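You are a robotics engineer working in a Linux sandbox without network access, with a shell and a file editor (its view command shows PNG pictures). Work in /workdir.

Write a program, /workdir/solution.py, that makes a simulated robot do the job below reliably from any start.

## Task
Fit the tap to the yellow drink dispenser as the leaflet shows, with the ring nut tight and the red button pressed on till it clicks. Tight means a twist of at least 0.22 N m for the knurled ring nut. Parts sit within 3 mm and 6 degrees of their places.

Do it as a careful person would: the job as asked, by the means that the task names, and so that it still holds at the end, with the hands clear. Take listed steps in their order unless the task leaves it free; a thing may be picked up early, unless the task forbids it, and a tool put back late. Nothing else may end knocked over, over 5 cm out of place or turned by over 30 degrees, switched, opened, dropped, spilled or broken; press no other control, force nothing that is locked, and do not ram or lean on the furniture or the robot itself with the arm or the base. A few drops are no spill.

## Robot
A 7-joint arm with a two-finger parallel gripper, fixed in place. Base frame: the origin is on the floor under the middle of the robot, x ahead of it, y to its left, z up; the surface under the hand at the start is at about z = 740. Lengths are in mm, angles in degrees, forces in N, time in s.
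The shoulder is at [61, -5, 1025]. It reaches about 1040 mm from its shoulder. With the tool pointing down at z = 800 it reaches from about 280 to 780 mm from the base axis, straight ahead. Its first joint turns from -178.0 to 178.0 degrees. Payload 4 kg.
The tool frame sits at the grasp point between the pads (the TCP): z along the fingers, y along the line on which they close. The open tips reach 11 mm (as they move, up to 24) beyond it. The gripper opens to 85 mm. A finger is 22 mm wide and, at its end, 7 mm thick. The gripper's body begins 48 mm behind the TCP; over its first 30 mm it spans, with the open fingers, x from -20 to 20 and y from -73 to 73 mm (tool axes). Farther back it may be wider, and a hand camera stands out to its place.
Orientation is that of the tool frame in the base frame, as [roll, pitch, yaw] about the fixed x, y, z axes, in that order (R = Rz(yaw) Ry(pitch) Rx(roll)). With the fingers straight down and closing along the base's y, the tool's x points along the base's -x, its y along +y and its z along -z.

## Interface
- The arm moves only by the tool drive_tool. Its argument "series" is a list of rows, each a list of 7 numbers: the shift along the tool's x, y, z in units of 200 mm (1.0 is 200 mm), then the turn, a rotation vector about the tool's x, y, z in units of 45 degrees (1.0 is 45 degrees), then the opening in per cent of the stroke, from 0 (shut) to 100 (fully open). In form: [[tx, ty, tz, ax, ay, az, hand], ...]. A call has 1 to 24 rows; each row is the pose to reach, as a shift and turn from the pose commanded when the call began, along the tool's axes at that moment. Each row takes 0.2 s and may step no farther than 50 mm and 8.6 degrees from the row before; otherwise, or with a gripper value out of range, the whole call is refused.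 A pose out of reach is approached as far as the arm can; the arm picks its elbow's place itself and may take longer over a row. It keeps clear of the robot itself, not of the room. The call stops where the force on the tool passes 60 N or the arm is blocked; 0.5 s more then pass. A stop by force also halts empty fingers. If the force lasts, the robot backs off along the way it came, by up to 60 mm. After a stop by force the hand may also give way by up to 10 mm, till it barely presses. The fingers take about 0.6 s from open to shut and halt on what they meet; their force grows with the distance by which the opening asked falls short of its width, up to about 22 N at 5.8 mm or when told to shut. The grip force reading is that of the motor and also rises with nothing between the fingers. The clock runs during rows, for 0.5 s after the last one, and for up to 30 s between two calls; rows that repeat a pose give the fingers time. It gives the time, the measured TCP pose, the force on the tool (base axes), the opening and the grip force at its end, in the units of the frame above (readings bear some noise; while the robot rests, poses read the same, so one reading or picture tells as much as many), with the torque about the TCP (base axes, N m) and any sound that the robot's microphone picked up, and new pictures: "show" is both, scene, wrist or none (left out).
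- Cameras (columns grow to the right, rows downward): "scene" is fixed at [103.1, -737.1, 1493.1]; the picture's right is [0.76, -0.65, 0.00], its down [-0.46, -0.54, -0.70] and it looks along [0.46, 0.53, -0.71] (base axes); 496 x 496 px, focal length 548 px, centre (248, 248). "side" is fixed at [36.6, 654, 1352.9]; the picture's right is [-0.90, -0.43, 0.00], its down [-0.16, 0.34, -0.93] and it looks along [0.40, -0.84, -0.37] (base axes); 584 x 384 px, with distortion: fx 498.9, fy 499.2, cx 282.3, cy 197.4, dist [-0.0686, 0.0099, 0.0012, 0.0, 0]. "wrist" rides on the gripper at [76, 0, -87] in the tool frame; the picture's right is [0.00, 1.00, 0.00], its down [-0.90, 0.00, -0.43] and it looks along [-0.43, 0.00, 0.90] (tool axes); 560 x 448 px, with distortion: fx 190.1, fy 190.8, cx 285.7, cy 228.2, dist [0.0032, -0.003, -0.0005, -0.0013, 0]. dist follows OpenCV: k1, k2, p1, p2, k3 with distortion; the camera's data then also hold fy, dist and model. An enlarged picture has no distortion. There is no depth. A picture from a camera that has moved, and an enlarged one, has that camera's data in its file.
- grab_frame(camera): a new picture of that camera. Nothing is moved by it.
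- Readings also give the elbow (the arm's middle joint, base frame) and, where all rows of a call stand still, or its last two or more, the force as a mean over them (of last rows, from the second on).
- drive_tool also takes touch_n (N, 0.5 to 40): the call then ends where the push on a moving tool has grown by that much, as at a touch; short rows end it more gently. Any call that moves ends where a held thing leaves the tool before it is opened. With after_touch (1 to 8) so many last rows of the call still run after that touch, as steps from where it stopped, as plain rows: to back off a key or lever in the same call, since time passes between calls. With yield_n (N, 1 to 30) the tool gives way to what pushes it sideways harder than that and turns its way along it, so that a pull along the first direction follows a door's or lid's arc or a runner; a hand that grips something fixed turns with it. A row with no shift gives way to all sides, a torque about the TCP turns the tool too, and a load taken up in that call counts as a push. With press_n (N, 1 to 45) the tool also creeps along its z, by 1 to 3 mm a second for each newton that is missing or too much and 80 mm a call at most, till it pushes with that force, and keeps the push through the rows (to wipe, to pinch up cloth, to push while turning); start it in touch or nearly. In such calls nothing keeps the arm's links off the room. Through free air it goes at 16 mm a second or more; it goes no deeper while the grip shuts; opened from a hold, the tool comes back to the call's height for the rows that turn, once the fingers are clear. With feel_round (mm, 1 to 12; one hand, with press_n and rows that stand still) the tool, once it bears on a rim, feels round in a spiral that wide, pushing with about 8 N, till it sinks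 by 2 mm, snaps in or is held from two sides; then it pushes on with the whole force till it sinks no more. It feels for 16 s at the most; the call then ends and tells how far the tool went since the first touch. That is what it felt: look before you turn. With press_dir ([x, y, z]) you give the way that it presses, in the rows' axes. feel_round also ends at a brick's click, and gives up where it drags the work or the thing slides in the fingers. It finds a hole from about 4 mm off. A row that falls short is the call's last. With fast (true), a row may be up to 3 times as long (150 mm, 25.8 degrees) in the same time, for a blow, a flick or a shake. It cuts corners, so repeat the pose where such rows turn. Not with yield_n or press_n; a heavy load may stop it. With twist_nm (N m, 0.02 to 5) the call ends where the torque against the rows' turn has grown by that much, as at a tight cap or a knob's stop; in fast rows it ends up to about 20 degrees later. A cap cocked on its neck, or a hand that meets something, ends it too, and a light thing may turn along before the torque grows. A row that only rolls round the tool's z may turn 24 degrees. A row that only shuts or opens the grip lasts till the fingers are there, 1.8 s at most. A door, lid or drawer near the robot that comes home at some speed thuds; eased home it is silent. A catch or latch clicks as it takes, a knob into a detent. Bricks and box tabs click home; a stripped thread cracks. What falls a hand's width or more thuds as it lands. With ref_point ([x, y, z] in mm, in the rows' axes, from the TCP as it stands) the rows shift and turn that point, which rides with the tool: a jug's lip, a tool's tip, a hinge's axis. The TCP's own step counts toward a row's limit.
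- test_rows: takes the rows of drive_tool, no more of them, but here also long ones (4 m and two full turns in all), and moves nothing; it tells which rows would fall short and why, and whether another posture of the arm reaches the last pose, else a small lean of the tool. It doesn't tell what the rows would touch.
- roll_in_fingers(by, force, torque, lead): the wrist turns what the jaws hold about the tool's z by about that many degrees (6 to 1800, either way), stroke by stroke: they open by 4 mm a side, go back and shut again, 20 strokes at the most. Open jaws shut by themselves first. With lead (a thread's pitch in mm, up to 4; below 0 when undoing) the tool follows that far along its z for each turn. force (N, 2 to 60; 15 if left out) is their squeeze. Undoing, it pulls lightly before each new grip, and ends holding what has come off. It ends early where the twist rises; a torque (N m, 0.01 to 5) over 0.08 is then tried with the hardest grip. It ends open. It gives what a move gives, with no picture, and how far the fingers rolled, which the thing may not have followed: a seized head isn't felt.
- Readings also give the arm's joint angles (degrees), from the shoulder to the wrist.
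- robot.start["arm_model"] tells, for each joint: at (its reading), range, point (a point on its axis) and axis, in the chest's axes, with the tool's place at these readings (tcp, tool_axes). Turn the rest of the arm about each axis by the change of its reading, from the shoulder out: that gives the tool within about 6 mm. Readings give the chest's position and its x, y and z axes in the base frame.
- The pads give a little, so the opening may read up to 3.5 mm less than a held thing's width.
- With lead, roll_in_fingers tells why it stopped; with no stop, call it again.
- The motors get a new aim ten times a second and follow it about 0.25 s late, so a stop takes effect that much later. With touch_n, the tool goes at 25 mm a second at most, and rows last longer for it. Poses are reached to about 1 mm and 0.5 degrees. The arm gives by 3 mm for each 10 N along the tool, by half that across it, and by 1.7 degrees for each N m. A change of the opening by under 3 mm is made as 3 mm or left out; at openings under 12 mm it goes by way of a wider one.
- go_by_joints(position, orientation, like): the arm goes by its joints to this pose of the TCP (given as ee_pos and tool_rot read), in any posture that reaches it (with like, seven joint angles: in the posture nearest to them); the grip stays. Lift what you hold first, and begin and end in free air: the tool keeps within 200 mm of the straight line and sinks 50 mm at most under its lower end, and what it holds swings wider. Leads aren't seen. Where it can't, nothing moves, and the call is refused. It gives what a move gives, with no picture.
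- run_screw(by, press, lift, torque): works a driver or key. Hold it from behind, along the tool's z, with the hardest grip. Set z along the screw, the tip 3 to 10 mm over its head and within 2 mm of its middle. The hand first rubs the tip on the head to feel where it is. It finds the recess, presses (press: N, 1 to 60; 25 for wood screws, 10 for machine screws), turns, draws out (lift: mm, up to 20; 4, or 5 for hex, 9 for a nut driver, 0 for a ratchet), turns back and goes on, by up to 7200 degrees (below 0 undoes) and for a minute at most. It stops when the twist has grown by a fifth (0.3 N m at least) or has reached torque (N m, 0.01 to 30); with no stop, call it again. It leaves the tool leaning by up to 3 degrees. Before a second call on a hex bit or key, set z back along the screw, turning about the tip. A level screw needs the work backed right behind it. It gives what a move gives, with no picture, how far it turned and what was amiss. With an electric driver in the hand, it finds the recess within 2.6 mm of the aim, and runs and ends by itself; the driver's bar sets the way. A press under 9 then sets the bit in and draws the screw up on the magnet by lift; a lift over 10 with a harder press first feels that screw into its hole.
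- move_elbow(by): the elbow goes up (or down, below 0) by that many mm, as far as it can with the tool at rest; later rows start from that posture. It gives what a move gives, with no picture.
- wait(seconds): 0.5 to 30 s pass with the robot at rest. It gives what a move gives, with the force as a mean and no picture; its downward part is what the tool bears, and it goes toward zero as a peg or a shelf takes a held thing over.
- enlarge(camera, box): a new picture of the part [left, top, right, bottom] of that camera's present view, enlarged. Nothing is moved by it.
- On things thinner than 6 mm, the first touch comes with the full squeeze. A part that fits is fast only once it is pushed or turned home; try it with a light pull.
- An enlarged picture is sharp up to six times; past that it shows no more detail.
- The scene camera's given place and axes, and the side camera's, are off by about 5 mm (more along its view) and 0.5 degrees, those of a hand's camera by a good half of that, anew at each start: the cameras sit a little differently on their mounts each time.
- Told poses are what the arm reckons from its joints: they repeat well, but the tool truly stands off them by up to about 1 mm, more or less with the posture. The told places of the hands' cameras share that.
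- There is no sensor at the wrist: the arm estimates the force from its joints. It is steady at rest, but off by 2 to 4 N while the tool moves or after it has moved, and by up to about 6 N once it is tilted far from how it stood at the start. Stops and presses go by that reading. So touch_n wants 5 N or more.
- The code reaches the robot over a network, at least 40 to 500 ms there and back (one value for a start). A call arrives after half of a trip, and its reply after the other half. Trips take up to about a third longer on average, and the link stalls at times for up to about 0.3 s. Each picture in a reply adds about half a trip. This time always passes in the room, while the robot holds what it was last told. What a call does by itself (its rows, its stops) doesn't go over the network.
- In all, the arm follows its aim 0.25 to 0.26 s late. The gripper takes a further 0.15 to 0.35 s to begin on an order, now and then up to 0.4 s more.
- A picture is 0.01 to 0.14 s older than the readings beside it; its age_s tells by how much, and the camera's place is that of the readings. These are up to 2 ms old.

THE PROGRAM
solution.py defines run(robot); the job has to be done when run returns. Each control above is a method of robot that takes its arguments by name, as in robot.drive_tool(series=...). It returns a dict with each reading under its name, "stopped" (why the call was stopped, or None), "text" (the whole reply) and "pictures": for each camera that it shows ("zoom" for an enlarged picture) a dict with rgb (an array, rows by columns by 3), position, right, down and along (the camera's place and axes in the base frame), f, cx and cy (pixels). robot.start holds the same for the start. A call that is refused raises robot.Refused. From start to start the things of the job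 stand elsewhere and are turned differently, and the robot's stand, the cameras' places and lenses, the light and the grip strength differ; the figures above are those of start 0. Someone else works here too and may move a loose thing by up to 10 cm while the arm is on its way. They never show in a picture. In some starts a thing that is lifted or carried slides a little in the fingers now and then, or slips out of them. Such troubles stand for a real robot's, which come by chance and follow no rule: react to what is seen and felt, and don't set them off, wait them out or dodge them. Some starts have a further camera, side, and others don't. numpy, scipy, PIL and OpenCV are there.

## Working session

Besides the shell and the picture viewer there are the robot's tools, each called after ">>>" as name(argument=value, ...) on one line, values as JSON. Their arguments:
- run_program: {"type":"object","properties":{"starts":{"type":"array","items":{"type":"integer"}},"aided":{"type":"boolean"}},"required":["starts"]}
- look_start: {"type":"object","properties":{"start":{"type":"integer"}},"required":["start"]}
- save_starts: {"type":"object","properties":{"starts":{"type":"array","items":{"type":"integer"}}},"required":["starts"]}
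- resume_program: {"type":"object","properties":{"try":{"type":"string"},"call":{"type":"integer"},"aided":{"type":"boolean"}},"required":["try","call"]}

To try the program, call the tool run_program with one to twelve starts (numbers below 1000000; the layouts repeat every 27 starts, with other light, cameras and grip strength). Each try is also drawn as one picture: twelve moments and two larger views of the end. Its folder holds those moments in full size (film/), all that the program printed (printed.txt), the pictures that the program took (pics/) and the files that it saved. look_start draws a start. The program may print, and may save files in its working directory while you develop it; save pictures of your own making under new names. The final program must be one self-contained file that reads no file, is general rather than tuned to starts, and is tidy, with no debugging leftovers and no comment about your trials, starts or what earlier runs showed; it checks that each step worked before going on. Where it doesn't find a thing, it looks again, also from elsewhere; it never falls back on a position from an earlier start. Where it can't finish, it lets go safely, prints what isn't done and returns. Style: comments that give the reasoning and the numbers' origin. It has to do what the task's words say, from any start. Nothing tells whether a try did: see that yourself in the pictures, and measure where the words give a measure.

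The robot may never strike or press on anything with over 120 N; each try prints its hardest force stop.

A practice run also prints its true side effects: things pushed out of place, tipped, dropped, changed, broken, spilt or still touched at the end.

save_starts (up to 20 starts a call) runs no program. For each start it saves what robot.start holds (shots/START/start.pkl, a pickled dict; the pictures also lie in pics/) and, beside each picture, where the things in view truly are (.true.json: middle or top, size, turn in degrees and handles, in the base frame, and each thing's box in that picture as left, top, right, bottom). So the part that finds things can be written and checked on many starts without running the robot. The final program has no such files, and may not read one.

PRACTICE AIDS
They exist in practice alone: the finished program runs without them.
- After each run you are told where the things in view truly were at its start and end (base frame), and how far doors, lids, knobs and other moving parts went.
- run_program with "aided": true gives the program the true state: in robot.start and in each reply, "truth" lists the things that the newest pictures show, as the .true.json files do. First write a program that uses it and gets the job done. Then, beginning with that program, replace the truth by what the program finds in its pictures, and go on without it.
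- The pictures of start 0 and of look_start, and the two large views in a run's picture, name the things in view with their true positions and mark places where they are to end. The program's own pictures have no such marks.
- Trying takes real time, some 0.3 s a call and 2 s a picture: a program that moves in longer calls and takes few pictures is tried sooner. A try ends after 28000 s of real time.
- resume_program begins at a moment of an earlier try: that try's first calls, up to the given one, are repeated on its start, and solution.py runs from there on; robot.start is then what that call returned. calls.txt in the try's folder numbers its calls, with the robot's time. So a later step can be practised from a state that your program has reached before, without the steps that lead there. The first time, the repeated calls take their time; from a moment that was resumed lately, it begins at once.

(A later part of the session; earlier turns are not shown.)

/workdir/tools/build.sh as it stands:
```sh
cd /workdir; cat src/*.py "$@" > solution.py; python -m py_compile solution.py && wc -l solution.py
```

```bash
cd /workdir; cat src/60_job.py
```

```text
# ---------------------------------------------------------------------------------------------------- the job

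class Job:
    HOVER = 55  # the fingertips stay this far over their goal for the last look; the stem stands 48 high at most
    DRAG = 40  # a part that is in a tight spot is drawn this far, which makes room for a finger and to spare
    LEAN = 56  # the hand leans this far at most; its body then passes 20 mm over the table

    def __init__(self, robot):
        self.arm = Arm(robot)
        self.bench = Bench(self.arm)
        self.part = PARTS[0]  # the part whose turn it is
        self.held = None  # its pose in the tool frame, while it is in the fingers
        self.sightings = 0  # how many measurements that pose rests on
        self.last = None  # where it was last known to be
        self.grasps = []  # the grasps that have been tried on it
        self.misses = 0  # how often in a row it could not be taken
        self.torques = [0.05] * 3  # the readings while the nut is turned; their offset is about this at most
        self.vacated = []  # places where parts stood, and where one can be stood again

    def get_ready(self):
        for _ in range(5):
            self.bench.find_dispenser()
            if self.bench.touch_stub() and self.bench.calibrate():
                return self.bench.survey()
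        raise Trouble('the stub cannot be measured')

    def rise(self, height=None):
        arm = self.arm
        height = height or self.bench.safe
        for _ in range(3):  # a part that drops out halts the move
            if arm.aim[0][2] > height - 1 or arm.shift(Z * (height - arm.aim[0][2])):
                break

    def lower(self, goal, short):
        """Go down gently till something bears the part. True if that is less than short over the goal."""
        for force in (7, 10, 10):  # a ring that rubs on the thread stops the hand early, and so may a false reading
            self.arm.feel(raised(goal, -1.5), force)
            if self.arm.pose[0][2] < goal[0][2] + short:
                return True
            if not self.holds():
                break
        return False

    # Choosing how to hold a part

    def pads_on(self, pose, axes):
        """The pose of a tool with these axes that gets most of its pads on the part, or None if that is too little."""
        part, up = self.part, pose[1][:, 2]
        facing = -axes[:, 2] @ up
        height = np.mean(part.band) + facing * np.ptp(part.band) / 2
        point = pose[0] + up * height  # on the part's axis; it has to come well between the pads
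        across = np.arange(-9, 9.1, 0.5)  # its distances from the middle of the pads, which are 22 mm wide

        def room(normal, clear):
            """How far the fingertips may pass that point before a corner is lower than it by clear."""
            return (clear - 11 * abs(axes[:, 0] @ normal) - across * (axes[:, 0] @ normal)) / -(axes[:, 2] @ normal)

        # They stay 1.2 mm over what the part rests on, and over what will be under it on the dispenser.
        depth = np.minimum(12, room(Z, point[2] - part.foot(pose) - 1.2 - (part.width / 2 + 13.5) * abs(axes[2, 1])))
        if facing > 0.9:
            depth = np.minimum(depth, room(up, height - part.hold))
        merit = 1 / (1 / np.maximum(depth, 0.01) + 1 / (11 - np.abs(across)))
        k = np.argmax(merit)
        return (point - axes @ (across[k], 0, tip(part.width) - depth[k]), axes) if merit[k] > 1.4 else None

    def gap(self, pose, opening, points, floor):
        """How far the hand stays from these points, and its body, by 8 mm more, from the height floor."""
        body = np.vstack([corners(box) for box in hand_boxes(opening)[4:]])
        return min(box_gap(pose, hand_boxes(opening), points), placed(pose, body)[:, 2].min() - floor - 8)

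    def neighbours(self, pose, board=()):
        """Points on what the hand may meet round a part at this pose."""
        points = np.vstack([self.bench.obstacles(but=self.part), *board])
        near = np.linalg.norm((points - pose[0])[:, :2], axis=1) < 330  # the leaning wrist reaches this far
        return points[near & (points[:, 2] > self.part.foot(pose) + 2)]

    def ranked_grasps(self, pose, points, pitches, present=None):
        """Grasps across the part's axis, pitched about the line on which the fingers close; the best comes first."""
        arm, part, options = self.arm, self.part, []

        def like(grasp, other, degrees):
            return np.linalg.norm(other[0] - grasp[0]) < 20 and np.linalg.norm(turn_from(other[1], grasp[1])) < degrees

        for spin in np.arange(0, 360, 7.5):
            # The spout is taken across its nozzle; beyond 24 degrees from that a pad would meet it.
            askew = abs(wrap(2 * spin)) / 2 if part is SPOUT_PART else 0
            for pitch in pitches if askew < 24 else ():
                axes = pose[1] @ pointing_down(spin) @ turn(Y * pitch)
                lean, roll = between(axes[:, 2], -Z), abs(between(axes[:, 1], Z) - 90)
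                grasp = self.pads_on(pose, axes) if lean <= self.LEAN and roll < 25 else None
                if not grasp or not arm.comes_down_to(grasp, self.bench.safe):
                    continue
                gap = self.gap(grasp, part.width + 12, points, part.foot(pose))
                # Costs are in degrees of lean, now or when the part is upright.
                cost = max(lean, min(abs(pitch), 60)) + roll + askew / 4 - 3 * min(gap, 10)
                # The leaflet stands beyond the parts, so the camera is best kept to one side.
                cost += abs(abs(arm.polar(grasp)[3]) - 90) / 30
                # The present grasp is kept if it is nearly as good, and one that came to nothing is avoided.
                cost += 15 * sum(like(grasp, other, 20) for other in self.grasps)
                cost -= 6 * bool(present and like(grasp, present, 4.5))
                if gap > 0.5:
                    options.append((cost, grasp))
        return [grasp for _, grasp in sorted(options, key=lambda option: option[0])]

    def choose_grasp(self, pose, board=(), present=None):
        """The grasp that keeps best clear of the neighbours, or None. If the part can't be fitted from any, it is
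        one from which it can be stood up, or else laid down where there is more room."""
        points = self.neighbours(pose, board)
        for grasp in self.ranked_grasps(pose, points, range(-25, 26, 5), present):
            # With a margin, since it will sit a little differently in the fingers.
            if all(self.placement(joined(inverse(grasp), (pose[0], pose[1] @ turn(Z * off)))) for off in (-5, 5)):
                return grasp
        grasps = self.ranked_grasps(pose, points, range(-180, 180, 5), present)
        for tilt in self.rests():
            for grasp in grasps:
                if self.parkings(joined(inverse(grasp), pose), tilt):
                    return grasp
        return None

    def rests(self):
        """The tilts at which the part can be set down, the most useful first."""
        return (0, 180, 90) if self.part.reversible else (0, 90, 180)

    def parkings(self, held, tilt):
        """The tool's poses that set the part, held in this way, on a free place at this tilt; the best comes first."""
        arm, part, options = self.arm, self.part, []
        pitch = heading([-held[1][2, 2], held[1][0, 2]])
        lean = min(wrap(pitch + tilt), wrap(pitch - tilt), key=abs)
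        for place in self.vacated if abs(lean) <= self.LEAN + 5 else ():
            points = self.neighbours((place, np.eye(3)))
            room = np.linalg.norm((points - place)[:, :2], axis=1).min(initial=99) - np.abs(part.shape.points[:, :2]).max()
            for twist in range(-150, 151, 15):
                axes = pointing_down(heading(place - arm.shoulder) + twist) @ turn(Y * lean)
                pose = joined((np.zeros(3), axes), held)
                tips = corners(hand_boxes(part.width)[0]) @ axes[2]  # they may come down before the part does
                goal = place - np.array([*part.middle(pose)[:2], min(part.foot(pose), tips.min())]), axes
                if arm.comes_down_to(goal, self.bench.safe):
                    gap = min(room, self.gap(goal, part.width + 12, points, place[2]))
                    # Round the base the hand has most freedom to lean, for this move and for the next.
                    if gap > 2:
                        options.append((min(gap, 20) - abs(abs(twist) - 90) / 6 - arm.polar(goal)[1] / 20, goal))
        return [goal for _, goal in sorted(options, key=lambda option: -option[0])]

    def choose_parking(self, held):
        """The tool's pose that sets the part down, or None. On its side it is laid so that it can be stood up next."""
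        def can_stand_up(pose):
            # Of that quarter turn only 35 degrees can be a lean to the camera's side, or it would meet the table.
            return any(self.parkings(joined(inverse(grasp), pose), 0)
                       for grasp in self.ranked_grasps(pose, self.neighbours(pose), (-55, -35, 35, 55)))

        for tilt in self.rests():
            goals = self.parkings(held, tilt)
            if goals:
                return next((goal for goal in goals if tilt != 90 or can_stand_up(joined(goal, held))), goals[0])
        return None

    def choose_drag(self, pose, board=()):
        """The two ends of a stroke by the shut fingertips on the part's top that makes most room round it, or None."""
        arm, part, options = self.arm, self.part, []
        points, middle = self.neighbours(pose, board), part.middle(pose)
        top = np.array([*middle[:2], placed(pose, part.core.points)[:, 2].max()])
        # A spout on edge can't be taken across its nozzle. Drawn along its axis, by the rim 12 mm ahead, it tips over.
        on_edge, ways = part is SPOUT_PART and abs(pose[1][2, 2]) < 0.3, []
        for angle in range(0, 360, 15):
            frame = middle, turn(Z * angle)
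            skin = placed(inverse(frame), placed(pose, part.shape.points))
            box = np.array([skin.min(0), skin.max(0)])
            if box_gap(frame, [(box[0] * [0, 1, 1], box[1] + X * self.DRAG)], points) > -2:  # it may only brush things
                # The places where parts stood are away from the table's edge.
                astray = min(np.linalg.norm(middle + level(angle) * self.DRAG - place) for place in self.vacated)
                merit = min(box_gap(frame, [box + X * self.DRAG], points), 25) - astray / 10
                ways.append((merit + 100 * on_edge * abs(level(angle) @ pose[1][:, 2]), level(angle)))
        for twist, lean in product(range(-150, 151, 15), range(-48, 49, 12)):
            axes = pointing_down(heading(top - arm.shoulder) + twist) @ turn(Y * lean)
            start = top - axes @ (-11 * np.sign(lean), 0, tip(0)), axes  # leaning, the tips touch with their lower edge
            gap = self.gap(start, 0, points, part.foot(pose))
            for merit, way in ways if gap > 0 and arm.comes_down_to(start, self.bench.safe) else ():
                ends = [(start[0] + way * distance, axes) for distance in (12 * on_edge, self.DRAG)]
                if arm.suits(ends[1]) and self.gap(ends[1], 0, points, part.foot(pose)) > 0:
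                    options.append((merit + min(gap, 8) - abs(lean) / 6 - abs(abs(twist) - 90) / 60, ends))
        return best_of(options)[1]

    def placement(self, held, near=None):
        """The tool's pose that seats the part, held in this way, or None. Its twist is nearest to near, or else
        such that the part hangs over the dispenser while the hand stands off, and has not far to fall."""
        arm, part, (top, axes) = self.arm, self.part, self.bench.stub
        if between(held[1][:, 2], -Z) > 30:
            return None
        near = wrap(heading(axes[:, 0]) - heading(top - arm.shoulder)) if near is None else near
        ribs = np.vstack([placed((top, axes), box_skin(box)) for box in RIBS])
        # Only the spout has a way round.
        poses = [joined((top + Z * part.seat, turn(Z * spin) @ axes), inverse(held))
                 for spin in ([0] if part is SPOUT_PART else range(0, 360, 10))]
        for pose in sorted(poses, key=lambda p: abs(arm.polar(p)[3] - near)):
            if (arm.suits(pose) and arm.suits(raised(pose, part.entry - part.seat + 5))
                    and box_gap(pose, hand_boxes(part.width + 8), ribs) > 1):
                return pose
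        return None

    # Taking a part and setting it down

    def hover(self, goal, opening):
        """Bring the hand over a pose. False if it meets something."""
        arm, safe = self.arm, self.bench.safe
        goal = raised(goal, self.HOVER)
        arm.opening = opening
        if np.linalg.norm(goal[0] - arm.aim[0]) > 12 or np.linalg.norm(turn_from(goal[1], arm.aim[1])) > 8:
            if not arm.travel(raised(goal, max(safe - goal[0][2], 0)), safe):
                return False
        return not arm.feel(goal, force=9, step=8) or not arm.feel(goal, force=9, step=4)

    def pick(self):
        """Find the loose part and take it. False if that has to be tried again."""
        bench, part = self.bench, self.part
        bench.search(part, self.last)
        pose = bench.loose[part]
        self.last, self.misses = part.middle(pose), self.misses + 1
        if not self.vacated or (pose[1][2, 2] > 0.999 and not bench.on_deck(pose[0])):
            self.vacated.append(np.array([*self.last[:2], part.foot(pose)]))
        grasp = self.choose_grasp(pose) if self.misses < 4 else None
        for _ in range(3):
            if not grasp:
                return self.drag(pose)
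            if not self.hover(grasp, part.width + 12):
                self.grasps.append(grasp)
                self.rise()
                bench.find_dispenser()
                return False
            # Things may have been moved while the hand was on its way: look round, then closely at the part.
            around = bench.look_down(self.last, 260)
            bench.take_stock(around, self.last, but=part)
            pose = bench.follow(bench.look_down(placed(pose, part.shape.middle), 100), part)
            if not pose:
                del bench.loose[part]
                self.grasps.append(grasp)
                if self.misses > 2:
                    bench.leads.append(self.last)
                    self.misses = 0
                return False
            bench.loose[part], before = pose, grasp
            board = bench.board_points(around, self.last)
            grasp = self.choose_grasp(pose, [board], before) or self.choose_grasp(pose, present=before)
            if grasp and np.linalg.norm(turn_from(before[1], grasp[1])) < 8:
                return self.take(pose, grasp)
        return False

    def drag(self, pose):
        """Draw a part that the fingers can't get round to where there is more room. It has to be found again then."""
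        arm, bench, part = self.arm, self.bench, self.part
        view = bench.look_over(self.last, span=260)
< truncated lines 251-258 >
...[2] - ends[1][0][2]), force=15)
            self.last = self.last + (arm.pose[0] - ends[0][0]) * [1, 1, 0]
            arm.shift(Z * 15, step=8)
        self.misses = 0
        del bench.loose[part]
        return False

    def take(self, pose, grasp):
        """Go down from over a grasp, grip the part and lift it. False if it isn't properly in the fingers then."""
        arm, part = self.arm, self.part
        self.grasps.append(grasp)
        tips = placed(grasp, corners(hand_boxes(part.width)[0]))[:, 2].min()
        arm.settle(raised(grasp, placed(pose, part.shape.points)[:, 2].max() - tips + 2))
        for _ in range(2):
            if not arm.feel(grasp) or arm.pose[0][2] < grasp[0][2] + 2:
                break
        else:
            return False
        for _ in range(6):  # rubber that gives can make the fingers halt early
            arm.grip(part.squeeze)
            if not arm.reply['stopped']:
                break
        if not self.gripping() or abs(arm.width - part.width) > 5:
            arm.grip(part.width + 12)
            return False
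        self.held = joined(inverse(arm.pose), pose)
        self.held[0][1] -= part.middle(self.held)[1]  # the fingers centre it
        self.misses = 0
        self.sightings = 3  # the known height of what it stood on makes this worth several pictures
        self.bench.loose.pop(part, None)
        arm.shift(Z * 18, step=8)  # straight out of the holder, if it stands in that
        self.rise(arm.aim[0][2] + 35)
        return self.inspect()

    def gripping(self):
        """Empty fingers either shut fully or, if asked for the seal's opening, press on nothing."""
        return self.arm.width > 4 and self.arm.grip_force > 0.8

    def holds(self):
        """Whether the part is still in the fingers. They are given time to shut if it has just left them."""
        if self.held:
            self.arm.grip(self.part.squeeze)
            if not self.gripping():
                self.held, self.last = None, self.arm.pose[0]
                self.bench.upset.add(self.part)
        return bool(self.held)

    def inspect(self):
        """Measure how the part sits in the fingers. False if it isn't to be seen there."""
        arm, part = self.arm, self.part
        if not self.gripping():
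            return False
        view = arm.look(placed(joined(arm.pose, self.held), part.shape.middle), 110 if part is SPOUT_PART else 90)
        place, axes = known = joined(arm.pose, self.held)
        across = arm.pose[1][:, 1]
        # Rubber is flattened between the pads, which themselves give by 1.1 mm.
        squash = np.eye(3) - np.outer(across, across) * max(1 - (arm.width + 1.1) / part.width, 0) * (part.squeeze > 0)
        # The pads let it slide along them and pitch between them; a spout can also roll like a wheel.
        turns = [across * 4] + [axes[:, 2] * 2] * (part is SPOUT_PART)
        gripped, found = Z * np.mean(part.band), []
        for pitches, within in (((0, 7, -7), 8), ((0, 15, -15, 30, -30), 15)):
            for pitch in pitches if best_of(found)[0] < 0.6 else ():
                pitched = squash @ turn(across * pitch) @ axes
                near = placed(known, gripped) - pitched @ gripped
                for _, start in sweep(view, part.core, pitched, near[2], near, within):
                    start = self.bench.aim_nozzle(view, start) if part is SPOUT_PART else start
                    score, pose = fit([view], part.shape, start, free_shifts(view, start[0]), turns)
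                    # Other circles, its own or the stub's, fit fairly well too, so a large change has to fit better.
                    change = np.linalg.norm(placed(pose, gripped) - placed(known, gripped)) + between(pose[1][:, 2], axes[:, 2]) / 2
                    found.append((score - 0.008 * change, pose))
        score, pose = best_of(found)
        if score < 0.36:
            return False
        pose = pose[0], np.linalg.solve(squash, pose[1])
        # One picture gives the distance only to 1 or 2 mm and the pitch to 2 degrees. So long as the part
        # shows no sign of having slid, these are averaged with what was known.
        before, now = part.middle(known), part.middle(pose)
        ray, turned = unit(now - view.eye), turn_from(axes, pose[1])
        slid = np.linalg.norm(np.cross(now - before, ray)) > 1.2 or np.linalg.norm(turned) > 4
        self.sightings = 1 if slid else self.sightings + 1
        axes = turn(turned / self.sightings) @ axes
        middle = now - ray * ((now - before) @ ray) * (1 - 1 / self.sightings)
        self.held = joined(inverse(arm.pose), (middle - axes @ part.core.middle, axes))
        return True

    def let_go(self):
        """Open the fingers and draw them up, off the part."""
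        self.arm.grip(self.part.width + 8)
        self.held, self.last = None, self.arm.pose[0]
        self.arm.shift(Z * 40, step=12)

    def set_down(self):
        """Put the held part on a free place, upright if the hand can lean that far, to take it better."""
        arm, bench, part = self.arm, self.bench, self.part
        goal = self.choose_parking(self.held)
        if not goal:
            raise Trouble(f'there is no room to set the {part.name} down')
        arm.travel(raised(goal, bench.safe - goal[0][2]), bench.safe)
        if not self.holds():
            return
        arm.feel(raised(goal, 8), force=9, step=8)
        if self.holds():
            self.lower(goal, 2)
        if self.holds():
            bench.loose[part] = joined(arm.pose, self.held)
            bench.upset.add(part)
            self.let_go()

    # Fitting a part

    def place(self):
        """Bring the held part down on the stub till it rests. False if it is lost or won't go on."""
        arm, bench, part = self.arm, self.bench, self.part
        lift, twist = part.entry - part.seat + 6, None

        def goal():
            return self.inspect() and self.placement(self.held, twist)

        seat = self.placement(self.held)
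        for _ in range(4):
            if not seat:
                break
            twist = arm.polar(seat)[3]
            # Stand off, so that the part doesn't hide the stub. It is carried no higher than needed.
            aside = seat[0] + Z * (lift + 6) - 62 * unit(seat[1][:, 0] * [1, 1, 0]), seat[1]
            arrived = arm.travel(aside, aside[0][2] + 4)
            seat = goal()
            if not seat or not arrived:
                continue
            view = arm.look(bench.stub[0] - Z * 20, 130, [placed(joined(arm.pose, self.held), part.shape.points)])
            if not bench.measure_stub(view):
                self.rise()
                bench.find_dispenser()
                seat = self.placement(self.held)
                continue
            seat = self.placement(self.held, twist)
            if seat:
                arm.settle(raised(seat, lift))
                seat = goal()
            if seat:
                arm.settle(raised(seat, lift - 3))
                arm.clicked = False
                # The nut stops where its thread begins, 4 mm up, and the button 1 mm up.
                rests = self.lower(seat, 6.5 if part is NUT_PART else 3)
                if not self.holds():
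                    break
                if rests:
                    return True
                arm.move(raised(seat, lift), step=10)
                seat = self.placement(self.held)
        return False

    def on_stub(self):
        """The part's pose if it is on the stub, home or not, or else None.

        It has play there, which one view would take for height, so there is one from above and one aslant."""
        arm, bench, part = self.arm, self.bench, self.part
        twist = np.clip(arm.polar(arm.aim)[3], -140, 140)
        for twist in (twist, twist - np.copysign(100, twist)):
            over = bench.stub[0] + Z * 55, pointing_down(heading(bench.stub[0] - arm.shoulder) + twist)
            arm.travel(over, over[0][2])
            arm.grip(70)
            views = [arm.look(bench.stub[0] - Z * 20, 130)]
            arm.shift(-70 * arm.aim[1][:, 0])
            views.append(arm.look(bench.stub[0] - Z * 20, 130))
            bench.fitted[part] = part.seat
            seen = bench.measure_stub(views[1])
            del bench.fitted[part]
            if not (seen or bench.measure_stub(views[1])):
                bench.find_dispenser()
                continue
            pose = bench.on_stub(views, part)
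            if pose:
                return pose
        return None

    def within(self, pose, height):
        """Whether a part on the stub is less than this over its seat, and, if it is the spout, between the ribs."""
        return (bool(pose) and pose[0][2] < self.bench.top + self.part.seat + height
                and between(pose[1][:, 0], self.bench.stub[1][:, 0]) < 12)

    def tighten(self):
        """Screw the nut down. True once it has taken well over 0.22 N m."""
        arm, bench = self.arm, self.bench
        azimuth = heading(bench.stub[0] - arm.shoulder)
        wound = pointing_down(azimuth + 145)
        arm.opening = 48
        arm.travel((bench.stub[0] + Z * 35, wound), bench.top + 50)
        # The fingertips go to the nut's lower half, 8 mm over the spout's nozzle.
        if arm.feel((bench.stub[0] + Z * 3.5, wound), force=9):
            return False
        for _ in range(7):  # it runs free for about three turns, and a stroke is 290 degrees
            if not arm.move((bench.stub[0] + Z * 3.5, wound)):
                return False
            if not bench.measure_stub(arm.look(bench.stub[0] - Z * 20, 130), within=4):
                return False
            arm.settle((bench.stub[0] + Z * 3.5, wound))
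            arm.grip(0)
            if abs(arm.width - 35) > 3:
                arm.grip(48)
                return False
            if self.stroke(azimuth):
                return True
        return False

    def stroke(self, azimuth):
        """Turn the gripped nut as far as the wrist goes, and let go. True if it became tight on the way."""
        arm = self.arm
        # The dispenser turns along on the table at 0.25 N m; pressed down by 10 N it bears about 0.4.
        pressed = self.bench.stub[0] - Z * 2.5
        arm.move((pressed, pointing_down(azimuth + 145)))
        # The torque shows in its reading and in the hand's lag, 1.7 degrees for each N m. Each scatters by
        # 0.08 N m and has an offset, so their mean is compared with what it was while the nut ran free.
        rises, twist, tight = [0], 145, False
        while twist > -145 and not tight:
            # From free to tight takes about 20 degrees, so the steps are short at any sign of a rise.
            twist -= 4 if len(rises) == 1 or rises[-1] > 0.12 or sum(rises[-4:]) / 4 > 0.09 else 16
            axes = pointing_down(azimuth + twist)
            if not arm.move((pressed, axes)):
                break
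            torque = (arm.reply['ft_torque'][2] + turn_from(axes, arm.pose[1])[2] / 1.7) / 2
            rises.append(torque - np.median(self.torques))
            self.torques.append(torque)
            # A weak grip climbs over the knurls, which are 30 degrees apart. The torque then peaks at 0.3 or more,
            # and the nut keeps that peak, while the mean stays lower.
            tight = any(sum(rises[-steps:]) / steps > least for steps, least in ((3, 0.3), (6, 0.23), (10, 0.16)))
        arm.move((pressed + Z * 5, arm.pose[1]))
        arm.grip(48)
        return tight

    def press_button(self):
        """Press on the button with the shut fingertips, harder each time, till it has clicked."""
        arm, bench = self.arm, self.bench
        top = bench.stub[0] + Z * (BUTTON_PART.seat + 23 + tip(0))
        over = top + Z * 8, arm.aim[1]
        arm.move(raised(over, 14))
        arm.grip(0)
        for force in (15, 22, 32):
            arm.settle(over)
            arm.feel(raised(over, -12 - force), force=force, step=1.5)  # the arm gives 0.8 mm for each newton
            arm.move(over, step=10)
            if arm.clicked:
                break
        return arm.clicked

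    def drive_home(self):
        """Tighten the nut or press the button that rests on the stub. True if that worked and it is at its seat."""
        self.bench.fitted[self.part] = self.part.seat + 2
        done = self.tighten() if self.part is NUT_PART else self.press_button()
        del self.bench.fitted[self.part]
        return done and self.within(self.on_stub(), 3)

    def retake(self, pose):
        """Take a part that sits wrongly on the stub off it again."""
        grasp = self.choose_grasp(pose)
        return bool(grasp) and self.hover(grasp, self.part.width + 12) and self.take(pose, grasp)

    def fit_part(self, part):
        """Whatever befalls the part, look where it is and take the next step from there."""
        bench = self.bench
        self.part, self.grasps, self.misses, self.arm.clicked, bench.leads = part, [], 0, False, []
        self.last = self.vacated[-1] if self.vacated else bench.stub[0] + Z * FLOOR
        drives = 0
        for _ in range(24):  # turning a part over takes three or four of these steps
            near = part not in bench.loose and np.linalg.norm(self.last - bench.stub[0]) < 150
            pose = self.on_stub() if near else None
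            # The nut looks the same either way up, but upside down it slides past the thread instead of resting on it.
            if part is NUT_PART and not drives and self.within(pose, 2):
                pose = part.turned_over(pose)
            if part in (NUT_PART, BUTTON_PART) and self.within(pose, 7):
                home, drives = self.drive_home(), drives + 1
            else:
                home = self.within(pose, 5)  # heights are measured to 2 mm; a part that is caught is 9 or more too high
                if not home and (self.retake(pose) if pose else self.pick()) and self.place():
                    self.let_go()
                elif self.holds():
                    self.set_down()
            if home:
                bench.fitted[part] = part.seat
                return
            if drives == 3:
                break
        raise Trouble(f'the {part.name} will not go on')

    def withdraw(self):
        """Leave nothing in the fingers, and take the hand clear."""
        try:
            if self.holds():
                self.set_down()
        finally:
            self.rise(self.bench.safe + 40)


def run(robot):
    job = Job(robot)
    try:
        job.get_ready()
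        for part in PARTS:
            job.fit_part(part)
        print('The tap is fitted.')
    except (Trouble, robot.Refused) as trouble:
        left = ', '.join(part.name for part in PARTS if part not in job.bench.fitted)
        print(f'Not finished: {trouble}. Still to be fitted: {left}.')
    try:
        job.withdraw()
    except (Trouble, robot.Refused) as trouble:
        print(f'The hand could not be cleared: {trouble}.')
```

```bash
cd /workdir; sed -n 244,264p src/60_job.py; cat dev/debug.py; sh tools/build.sh dev/debug.py
```

```text
                return self.take(pose, grasp)
        return False

    def drag(self, pose):
        """Draw a part that the fingers can't get round to where there is more room. It has to be found again then."""
        arm, bench, part = self.arm, self.bench, self.part
        view = bench.look_over(self.last, span=260)
        bench.take_stock(view, self.last, but=part)
        ends = self.choose_drag(pose, [bench.board_points(view, self.last)]) or self.choose_drag(pose)
        if not ends:
            raise Trouble(f'the hand cannot get at the {part.name}')
        if self.hover(ends[0], 0) and arm.feel(raised(ends[0], -8)):
            # The pads take a better hold on it than the table does; 2 mm more press it with about 6 N.
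            arm.shift(Z * -2)
            arm.feel(raised(ends[1], arm.aim[0][2] - ends[1][0][2]), force=15)
            self.last = self.last + (arm.pose[0] - ends[0][0]) * [1, 1, 0]
            arm.shift(Z * 15, step=8)
        self.misses = 0
        del bench.loose[part]
        return False



# ---- development wrapper (not part of the final program)
import pickle as _pk, time as _time, traceback as _tb
from PIL import Image as _Im
np.set_printoptions(suppress=True, precision=2, linewidth=200)
import builtins as _bi
_F = open('trace.txt', 'w')
def print(*a):
    _bi.print(*a, file=_F); _F.flush()
    if str(a[0]).startswith(('The ', 'Not ')): _bi.print(*a)
_STORY = []; _TINT = []; _LOG = []; _ERR = []; _SHEET = []
def _name(shape):
    for n in ('SEAL', 'SPOUT', 'NUT', 'STEM', 'BUTTON', 'HOLDER'):
        if shape.solids[0] is globals()[n].solids[0]: return n.lower()
    return 'stub'
def _draw(view, shape, pose, text):
    s = view.scale(pose[0]); k = 3.2 / s
    c = view.project(pose[0] + pose[1] @ (shape.middle if _name(shape) != 'stub' else -Z * 15))
    M = np.array([[k, 0, 128 - k * c[0]], [0, k, 128 - k * c[1]]])
    im = cv2.warpAffine(view.rgb.astype(np.uint8), M, (256, 256), flags=cv2.INTER_CUBIC)
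    P, _ = shape.outline(pose, view, 3.0)
    for u in np.round(view.project(placed(pose, P)) @ M[:, :2].T + M[:, 2]).astype(int):
        if 0 <= u[0] < 256 and 0 <= u[1] < 256: im[u[1], u[0]] = (0, 255, 0)
    cv2.putText(im, text, (2, 12), 0, .42, (255, 255, 0), 1)
    _SHEET.append(im)
_fit = fit
def fit(views, shape, pose, *a, **k):
    s, p = _fit(views, shape, pose, *a, **k)
    v = views[0]
    if _QUIET[0] <= 0:
        _draw(v, shape, p, '%d %s %.2f z%.1f' % (getattr(v, 'n', -1), _name(shape), s, p[0][2]))
        print('    fit', getattr(v, 'n', -1), _name(shape), '%.2f' % s, p[0], 'tilt %.1f' % between(p[1][:, 2], Z), 'yaw %.1f' % heading(p[1][:, 0]))
    return s, p
_QUIET = [0]
_look = Arm.look
def _look2(self, point, span, blockers=()):
    v = _look(self, point, span, blockers); v.n = len(_LOG)
    _LOG.append(dict(picture=self.robot.last_zoom, mount=self.mount.copy(), free=cv2.imencode('.png', v.free)[1], pose=self.pose, width=self.width, point=np.array(point), truth=self.robot.last_truth, bench=(_JOB[0].bench.stub, _JOB[0].bench.top, _JOB[0].bench.white), part=_JOB[0].part.name))
    return v
Arm.look = _look2
_DROPS = list(globals().get('_DROPS', [])); _JOB = []
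class _Robot:
    def mischief(s, f, k):
        job = _JOB[0]; rows = np.array(k['series'])
        if not job.held or job.part.name not in _DROPS: s.due = None; return f(**k)
        if s.due is None: s.due = s.t + s.rng.uniform(*globals().get('_WHEN', (3, 10)))
        n = int((s.due - s.t) / 0.2)
        if n >= len(rows) or not rows[:, :6].any(): return f(**k)
        n = max(n, 1); _DROPS.remove(job.part.name); s.due = None
        rows = np.vstack([rows[:n], rows[n - 1:n], rows[n - 1:n]]); rows[n:, 6] = (job.part.width + 7) / 0.85
        r = dict(f(**dict(k, series=rows.tolist()))); r['stopped'] = 'dropped'
        s.r.drive_tool(series=[[0] * 6 + [job.arm.opening / 0.85]] * 8); r['gripper_width'] = job.arm.opening; r['grasp_force'] = 0.1
        T = [t for c in ('scene', 'wrist') for t in s.r.grab_frame(camera=c).get('truth', []) if t['name'].split()[-1] == job.part.name.split()[-1]]
        _STORY.append('DROP(z%.0f %s)' % (r['ee_pos'][2], T and '%s t%s' % ([int(c) for c in T[0]['centre']], T[0]['tilt']))); print('  DROP', _STORY[-1])
        return r
    def __init__(s, r): s.r = r; s.start = r.start; s.Refused = r.Refused; s.calls = 0; s.last_truth = None; s.t = 0; s.due = None; s.rng = np.random.default_rng(int(abs(r.start['pictures']['scene']['position'][0]) * 1000))
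    def __getattr__(s, n):
        f = getattr(s.r, n)
        def g(**k):
            r = s.mischief(f, k) if n == 'drive_tool' and _DROPS else f(**k); s.calls += 1; s.t = r.get('t', s.t)
            if n == 'enlarge':
                z = dict(r['pictures']['zoom']); z['rgb'] = cv2.imencode('.jpg', z['rgb'], [1, 97])[1]; s.last_zoom = z; s.last_truth = r.get('truth')
            elif 'ee_pos' in r:
                extra = [l[:110] for l in r['text'].split('\n') if l.split(':')[0] not in ('t', 'ee_pos', 'tool_rot', 'wrist_force', 'ft_torque', 'gripper_width', 'grasp_force', 'joint angles', 'elbow', 'chest position', 'chest axes', 'mean force') and not l.startswith('joints allow')]
                print('      #%d' % s.calls, n[:5], len(k.get('series', [])), r['t'], r['ee_pos'], r['tool_rot'], 'F', r['wrist_force'], 'Tz', r['ft_torque'][2], 'w', r['gripper_width'], r['grasp_force'], 'j7', r['joint angles'][6], *extra)
            return r
        return g
def _trace(cls, *names):
    for n in names:
        def wrap_(f, n=n):
            def g(self, *a, **k):
                print('  >', n, *[x.name for x in a if isinstance(x, Part)], self.part.name if isinstance(self, Job) else '', '#%d' % self.arm.robot.calls)
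                q = n in ('calibrate', 'touch_stub'); _QUIET[0] += q
                try: r = f(self, *a, **k)
                finally: _QUIET[0] -= q
                if n in ('find_dispenser', 'calibrate', 'measure_stub'): print('  <', n, r, self.stub[0], '%.1f' % heading(self.stub[1][:, 0]), self.arm.mount if n == 'calibrate' else '')
                elif n == 'inspect': print('  <', n, r, *([self.held[0], 'axis', self.held[1][:, 2].round(3), 'x', self.held[1][:, 0], 'n', self.sightings] if r else []))
                elif n == 'survey': print('  <', {p.name: q[0].round(1).tolist() for p, q in self.loose.items()})
                elif n in ('confirm', 'search'): print('  <', n, r, *([self.loose[a[0]][0], 'axis', self.loose[a[0]][1][:, 2]] if a[0] in self.loose else []))
                elif n == 'choose_grasp' and r: print('  <', n, r[0], 'polar', self.arm.polar(r)[3:], 'pitch %.0f' % between(r[1][:, 2], -a[0][1][:, 2]))
                elif n == 'on_stub' and r: print('  <', n, r[0] - self.bench.stub[0] - Z * self.part.seat, '%.1f' % between(r[1][:, 0], self.bench.stub[1][:, 0]))
                elif n == 'choose_drag' and r: print('  <', n, r[0][0], r[1][0], self.arm.polar(r[0])[3:])
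                else: print('  <', n, r)
                if isinstance(self, Job) and n in ('pick', 'drag', 'place', 'set_down', 'on_stub', 'drive_home', 'retake'): _STORY.append(n + ('' if r or n == 'set_down' else '!'))
                if n == 'fit_part': _STORY.append('|')
                return r
            return g
        if hasattr(cls, n): setattr(cls, n, wrap_(getattr(cls, n)))
_trace(Bench, 'find_dispenser', 'touch_stub', 'calibrate', 'measure_stub', 'survey', 'confirm', 'search')
if 'Job' in globals(): _trace(Job, *[n for n in vars(Job) if not n.startswith('_') and callable(vars(Job)[n]) and n not in ('placement', 'pads_on', 'gap', 'ranked_grasps', 'rests', 'parkings', 'choose_parking', 'neighbours', 'lower', 'holds', 'let_go', 'gripping', 'within', 'rise')])
_tint = Bench.tint
def _tint2(self, colour, view):
    t = _tint(self, colour, view); _TINT.append((view.n, t, (colour / self.white).round())); return t; print('    tint', view.n, t, (colour / self.white).round(), np.median(view.rgb[..., 1][view.free > 0])); return t
Bench.tint = _tint2
_init = Job.__init__
def _init2(self, robot): _JOB.append(self); _init(self, robot)
Job.__init__ = _init2
_spot = Bench.spot
def _spot2(self, views, part, *a, **k):
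    _QUIET[0] += 1
    try: r = _spot(self, views, part, *a, **k)
    finally: _QUIET[0] -= 1
    sc = [(s, p) for s, p in sorted(self.scores, key=lambda f: -f[0]) if p]
    if sc: print('    spot', [v.n for v in views], part.name, *['%.2f@%.0f%s' % (s, between(p[1][:, 2], Z), part.middle(p).round().astype(int)) for s, p in sc[:3]])
    if sc and len(views) > 1:
        for v in views: _draw(v, part.shape, sc[0][1], '%d %s %.2f' % (v.n, part.name, sc[0][0]))
    return r
Bench.spot = _spot2
_run = run
def run(robot):
    t = _time.time(); r = _Robot(robot)
    try: _run(r)
    except Exception as e: print(_tb.format_exc()); _ERR.append(repr(e))
    _pk.dump(_LOG, open('log.pkl', 'wb'))
    for i in range(0, len(_SHEET), 42):
        ims = _SHEET[i:i + 42]
        ims += [ims[0] * 0] * (-len(ims) % 7)
        _Im.fromarray(np.vstack([np.hstack(ims[j:j + 7]) for j in range(0, len(ims), 7)])).save('fits%d.jpg' % (i // 42), quality=90)
    _bi.print(' '.join(_STORY).replace('pick place on_stub |', 'ok').replace('pick place on_stub on_stub drive_home |', 'ok'))
    _bi.print(*_ERR, 'END real %.0f s, %d calls, %d looks' % (_time.time() - t, r.calls, len(_LOG)))
1640 solution.py
```

>>> run_program(starts=[60,81,82,83,85,86], aided=true)

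```text
start 60: the program ran to its end; ended at 557 s after 348 calls; force stops 0; side effects: none; picture: runs/033_start60/film.png
truly, at the start (base frame, mm): drink dispenser middle [526.0, -170.0, 840.0], turned -128.0 degrees; tap seal middle [394.0, -384.0, 752.0], turned -88.0 degrees; tap spout middle [455.0, -403.0, 758.0], turned -88.0 degrees; valve stem middle [419.0, -548.0, 760.0], turned -129.0 degrees; knurled ring nut middle [489.0, -552.0, 747.0], turned 100.0 degrees; tap button middle [514.0, -415.0, 759.0], turned 77.0 degrees
truly, at the end (base frame, mm): drink dispenser middle [493.0, -117.0, 840.0], turned -130.0 degrees; tap seal middle [438.0, -182.0, 891.0], turned 102.0 degrees; tap spout middle [430.0, -193.0, 905.0], turned -131.0 degrees; valve stem middle [439.0, -183.0, 930.0], turned 71.0 degrees; knurled ring nut middle [438.0, -182.0, 922.0], turned -78.0 degrees; tap button middle [438.0, -182.0, 944.0], turned -113.0 degrees; dispenser leaflet middle [818.0, -219.0, 873.0], turned -86.0 degrees; tap parts board middle [458.0, -419.0, 752.0], turned -88.0 degrees
The tap is fitted.
ok ok ok ok ok
END real 343 s, 348 calls, 77 looks

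start 81: the program ran to its end; ended at 564 s after 336 calls; force stops 0; side effects: none; picture: runs/033_start81/film.png
truly, at the start (base frame, mm): drink dispenser middle [531.0, -186.0, 840.0], turned -47.0 degrees; tap seal middle [434.0, -384.0, 752.0], turned 113.0 degrees; tap spout middle [493.0, -424.0, 758.0], turned -90.0 degrees; valve stem middle [438.0, -569.0, 760.0], turned -109.0 degrees; knurled ring nut middle [496.0, -561.0, 747.0], turned 153.0 degrees; tap button middle [555.0, -402.0, 759.0], turned -90.0 degrees
truly, at the end (base frame, mm): drink dispenser middle [531.0, -187.0, 840.0], turned -47.0 degrees; tap seal middle [590.0, -250.0, 891.0], turned 27.0 degrees; tap spout middle [599.0, -260.0, 905.0], turned -48.0 degrees; valve stem middle [590.0, -250.0, 930.0], turned 174.0 degrees; knurled ring nut middle [589.0, -250.0, 922.0], turned 55.0 degrees; tap button middle [589.0, -250.0, 944.0], turned -7.0 degrees; dispenser leaflet middle [819.0, -319.0, 873.0], turned -97.0 degrees; tap parts board middle [495.0, -440.0, 752.0], turned -90.0 degrees
The tap is fitted.
ok ok ok ok ok
END real 353 s, 336 calls, 72 looks

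start 82: the program ran to its end; ended at 728 s after 360 calls; force stops 0; side effects: none; picture: runs/033_start82/film.png
truly, at the start (base frame, mm): drink dispenser middle [287.0, -403.0, 840.0], turned 119.0 degrees; tap seal middle [100.0, -521.0, 752.0], turned -133.0 degrees; tap spout middle [129.0, -578.0, 758.0], turned -133.0 degrees; valve stem middle [-25.0, -644.0, 760.0], turned -115.0 degrees; knurled ring nut middle [26.0, -706.0, 747.0], turned -168.0 degrees; tap button middle [167.0, -611.0, 759.0], turned 141.0 degrees
truly, at the end (base frame, mm): drink dispenser middle [286.0, -403.0, 840.0], turned 119.0 degrees; tap seal middle [245.0, -329.0, 891.0], turned 140.0 degrees; tap spout middle [238.0, -316.0, 905.0], turned 120.0 degrees; valve stem middle [244.0, -328.0, 930.0], turned 164.0 degrees; knurled ring nut middle [244.0, -328.0, 922.0], turned -90.0 degrees; tap button middle [244.0, -328.0, 944.0], turned -129.0 degrees; tap parts board middle [119.0, -591.0, 752.0], turned -133.0 degrees
truly, parts that move: brown mailer front wall turns from 90 (shut) to 0 (open) degrees: 0 at the start, 0 to 0 on the way, 0 at the end; brown mailer right front ear turns from 90 (shut) to 0 (open) degrees: -0 at the start, -0 to -0 on the way, -0 at the end; brown mailer left front ear turns from 90 (shut) to 0 (open) degrees: -0 at the start, -0 to -0 on the way, -0 at the end
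The tap is fitted.
pick! ok ok ok ok ok
END real 407 s, 360 calls, 78 looks

start 83: the program ran to its end; ended at 545 s after 334 calls; force stops 0; side effects: none; picture: runs/033_start83/film.png
truly, at the start (base frame, mm): drink dispenser middle [521.0, -163.0, 840.0], turned -80.0 degrees; tap seal middle [433.0, -402.0, 752.0], turned -90.0 degrees; tap spout middle [493.0, -424.0, 758.0], turned -90.0 degrees; valve stem middle [520.0, -545.0, 760.0], turned -39.0 degrees; knurled ring nut middle [453.0, -513.0, 755.0], turned 93.0 degrees; tap button middle [564.0, -435.0, 759.0], turned 8.0 degrees
truly, at the end (base frame, mm): drink dispenser middle [524.0, -163.0, 840.0], turned -82.0 degrees; tap seal middle [536.0, -248.0, 891.0], turned -42.0 degrees; tap spout middle [538.0, -261.0, 905.0], turned -83.0 degrees; valve stem middle [536.0, -248.0, 930.0], turned -163.0 degrees; knurled ring nut middle [536.0, -248.0, 922.0], turned -52.0 degrees; tap button middle [536.0, -248.0, 944.0], turned -124.0 degrees; dispenser leaflet middle [794.0, -205.0, 873.0], turned -83.0 degrees; tap parts board middle [495.0, -440.0, 752.0], turned -90.0 degrees
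The tap is fitted.
ok ok ok ok ok
END real 346 s, 334 calls, 72 looks

start 85: the program ran to its end; ended at 731 s after 364 calls; force stops 0; side effects: none; picture: runs/033_start85/film.png
truly, at the start (base frame, mm): drink dispenser middle [319.0, -415.0, 840.0], turned -76.0 degrees; tap seal middle [140.0, -538.0, 752.0], turned -136.0 degrees; tap spout middle [165.0, -597.0, 758.0], turned -136.0 degrees; valve stem middle [76.0, -689.0, 760.0], turned 27.0 degrees; knurled ring nut middle [82.0, -767.0, 747.0], turned -33.0 degrees; tap button middle [224.0, -626.0, 759.0], turned -136.0 degrees
truly, at the end (base frame, mm): drink dispenser middle [324.0, -414.0, 840.0], turned -79.0 degrees; tap seal middle [340.0, -499.0, 891.0], turned 135.0 degrees; tap spout middle [343.0, -512.0, 905.0], turned -79.0 degrees; valve stem middle [340.0, -499.0, 930.0], turned -52.0 degrees; knurled ring nut middle [340.0, -498.0, 922.0], turned -5.0 degrees; tap button middle [340.0, -498.0, 944.0], turned -46.0 degrees; tap parts board middle [155.0, -609.0, 752.0], turned -136.0 degrees; dispenser leaflet middle [439.0, -754.0, 873.0], turned -147.0 degrees
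truly, parts that move: brown mailer right front ear turns from 90 (shut) to 0 (open) degrees: -0 at the start, -0 to -0 on the way, -0 at the end; brown mailer front wall turns from 90 (shut) to 0 (open) degrees: 0 at the start, 0 to 0 on the way, 0 at the end; brown mailer left front ear turns from 90 (shut) to 0 (open) degrees: -0 at the start, -0 to -0 on the way, -0 at the end
The tap is fitted.
ok ok ok ok pick! ok
END real 425 s, 364 calls, 80 looks

start 86: the program ran to its end; ended at 779 s after 383 calls; force stops 0; side effects: none; picture: runs/033_start86/film.png
truly, at the start (base frame, mm): drink dispenser middle [322.0, -486.0, 840.0], turned -89.0 degrees; tap seal middle [107.0, -590.0, 752.0], turned -136.0 degrees; tap spout middle [133.0, -648.0, 758.0], turned -136.0 degrees; valve stem middle [74.0, -766.0, 760.0], turned 31.0 degrees; knurled ring nut middle [3.0, -709.0, 747.0], turned -90.0 degrees; tap button middle [191.0, -678.0, 759.0], turned -136.0 degrees
truly, at the end (base frame, mm): drink dispenser middle [346.0, -491.0, 840.0], turned -107.0 degrees; tap seal middle [321.0, -573.0, 891.0], turned 119.0 degrees; tap spout middle [318.0, -586.0, 905.0], turned -106.0 degrees; valve stem middle [322.0, -573.0, 930.0], turned -15.0 degrees; knurled ring nut middle [321.0, -573.0, 922.0], turned -38.0 degrees; tap button middle [321.0, -573.0, 944.0], turned 107.0 degrees; dispenser leaflet middle [486.0, -754.0, 873.0], turned -133.0 degrees; tap parts board middle [123.0, -661.0, 752.0], turned -136.0 degrees
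The tap is fitted.
pick! ok ok ok ok ok
END real 487 s, 383 calls, 85 looks
```

```bash
cd /workdir; cat tools/nutangle.py; python tools/nutangle.py 033; ls runs/033_start86; grep -n "measure_stub\|find_dispenser\|tighten\|stroke" runs/033_start86/trace.txt | grep "<" | head -60
```

```text
import pickle,glob,sys,re
for f in sorted(sum([glob.glob(f'/workdir/runs/{a}*/log.pkl') for a in sys.argv[1:]],[])):
    L=pickle.load(open(f,'rb')); A=[]
    for l in L:
        T={t['name'].split()[-1]:t for t in l['truth'] or []}
        if 'nut' in T and 'dispenser' in T and 919<T['nut']['centre'][2]<929 and T['nut']['tilt']<5:
            a=(T['nut']['yaw']-T['dispenser']['yaw'])%360
            if not A or abs(A[-1][0]-a)>1.5: A.append((a,T['nut']['centre'][2],T['dispenser']['yaw']))
    if len(A)>1:
        steps=[(a[0]-b[0]+20)%360-20 for a,b in zip(A,A[1:])]
        g=re.findall(r'> stroke.*\n.* w [\d.]+ ([\d.]+)',open(f.replace('log.pkl','trace.txt')).read())
        print(f.split('/')[3],'grip',g[:1],'z0',A[0][1],'steps',steps,'total',sum(steps),'disp turned',A[-1][2]-A[0][2])
033_start60 grip ['33.9'] z0 926.0 steps [299.0, 297.0, 293.0, 199.0] total 1088.0 disp turned 0.0
033_start81 grip ['27.8'] z0 926.0 steps [289.0, 296.0, 300.0, 206.0] total 1091.0 disp turned 0.0
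033_start82 grip ['38.6'] z0 926.0 steps [292.0, 292.0, 291.0, 217.0] total 1092.0 disp turned 0.0
033_start83 grip ['30.5'] z0 926.0 steps [293.0, 291.0, 291.0, 218.0] total 1093.0 disp turned -2.0
033_start85 grip ['24.2'] z0 926.0 steps [296.0, 300.0, 295.0, 202.0] total 1093.0 disp turned -3.0
033_start86 grip ['33.3'] z0 926.0 steps [293.0, 292.0, 291.0, 236.0] total 1112.0 disp turned -18.0
calls.txt
film
film.png
fits0.jpg
fits1.jpg
fits2.jpg
fits3.jpg
log.pkl
pics
printed.txt
solution.py
trace.txt
8:  < measure_stub True [ 324.46 -568.5   940.  ] -89.0 
9:  < find_dispenser None [ 324.46 -568.5   940.  ] -89.0 
25:  < measure_stub True [ 323.05 -571.16  940.1 ] -89.0 
132:  < measure_stub True [ 323.42 -571.03  940.1 ] -89.0 
154:  < measure_stub True [ 323.47 -571.14  940.1 ] -89.0 
220:  < measure_stub True [ 323.27 -571.22  940.1 ] -89.0 
240:  < measure_stub True [ 323.56 -571.3   940.1 ] -89.0 
308:  < measure_stub True [ 323.45 -571.23  940.1 ] -89.0 
332:  < measure_stub True [ 323.25 -571.33  940.1 ] -89.0 
349:  < measure_stub True [ 323.44 -571.35  940.1 ] -89.0 
378:  < stroke False
383:  < measure_stub True [ 323.04 -571.31  940.1 ] -89.0 
411:  < stroke False
416:  < measure_stub True [ 323.03 -571.43  940.1 ] -89.0 
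443:  < stroke False
448:  < measure_stub True [ 322.43 -571.58  940.1 ] -89.0 
477:  < stroke True
478:  < tighten True
485:  < measure_stub True [ 321.22 -572.54  940.1 ] -106.2 
552:  < measure_stub True [ 321.66 -572.46  940.1 ] -106.2 
574:  < measure_stub True [ 321.62 -572.27  940.1 ] -106.2 
633:  < measure_stub True [ 321.48 -572.3   940.1 ] -106.2 
656:  < measure_stub True [ 321.2  -571.96  940.1 ] -106.2 
678:  < measure_stub True [ 321.6  -572.49  940.1 ] -106.2 
```

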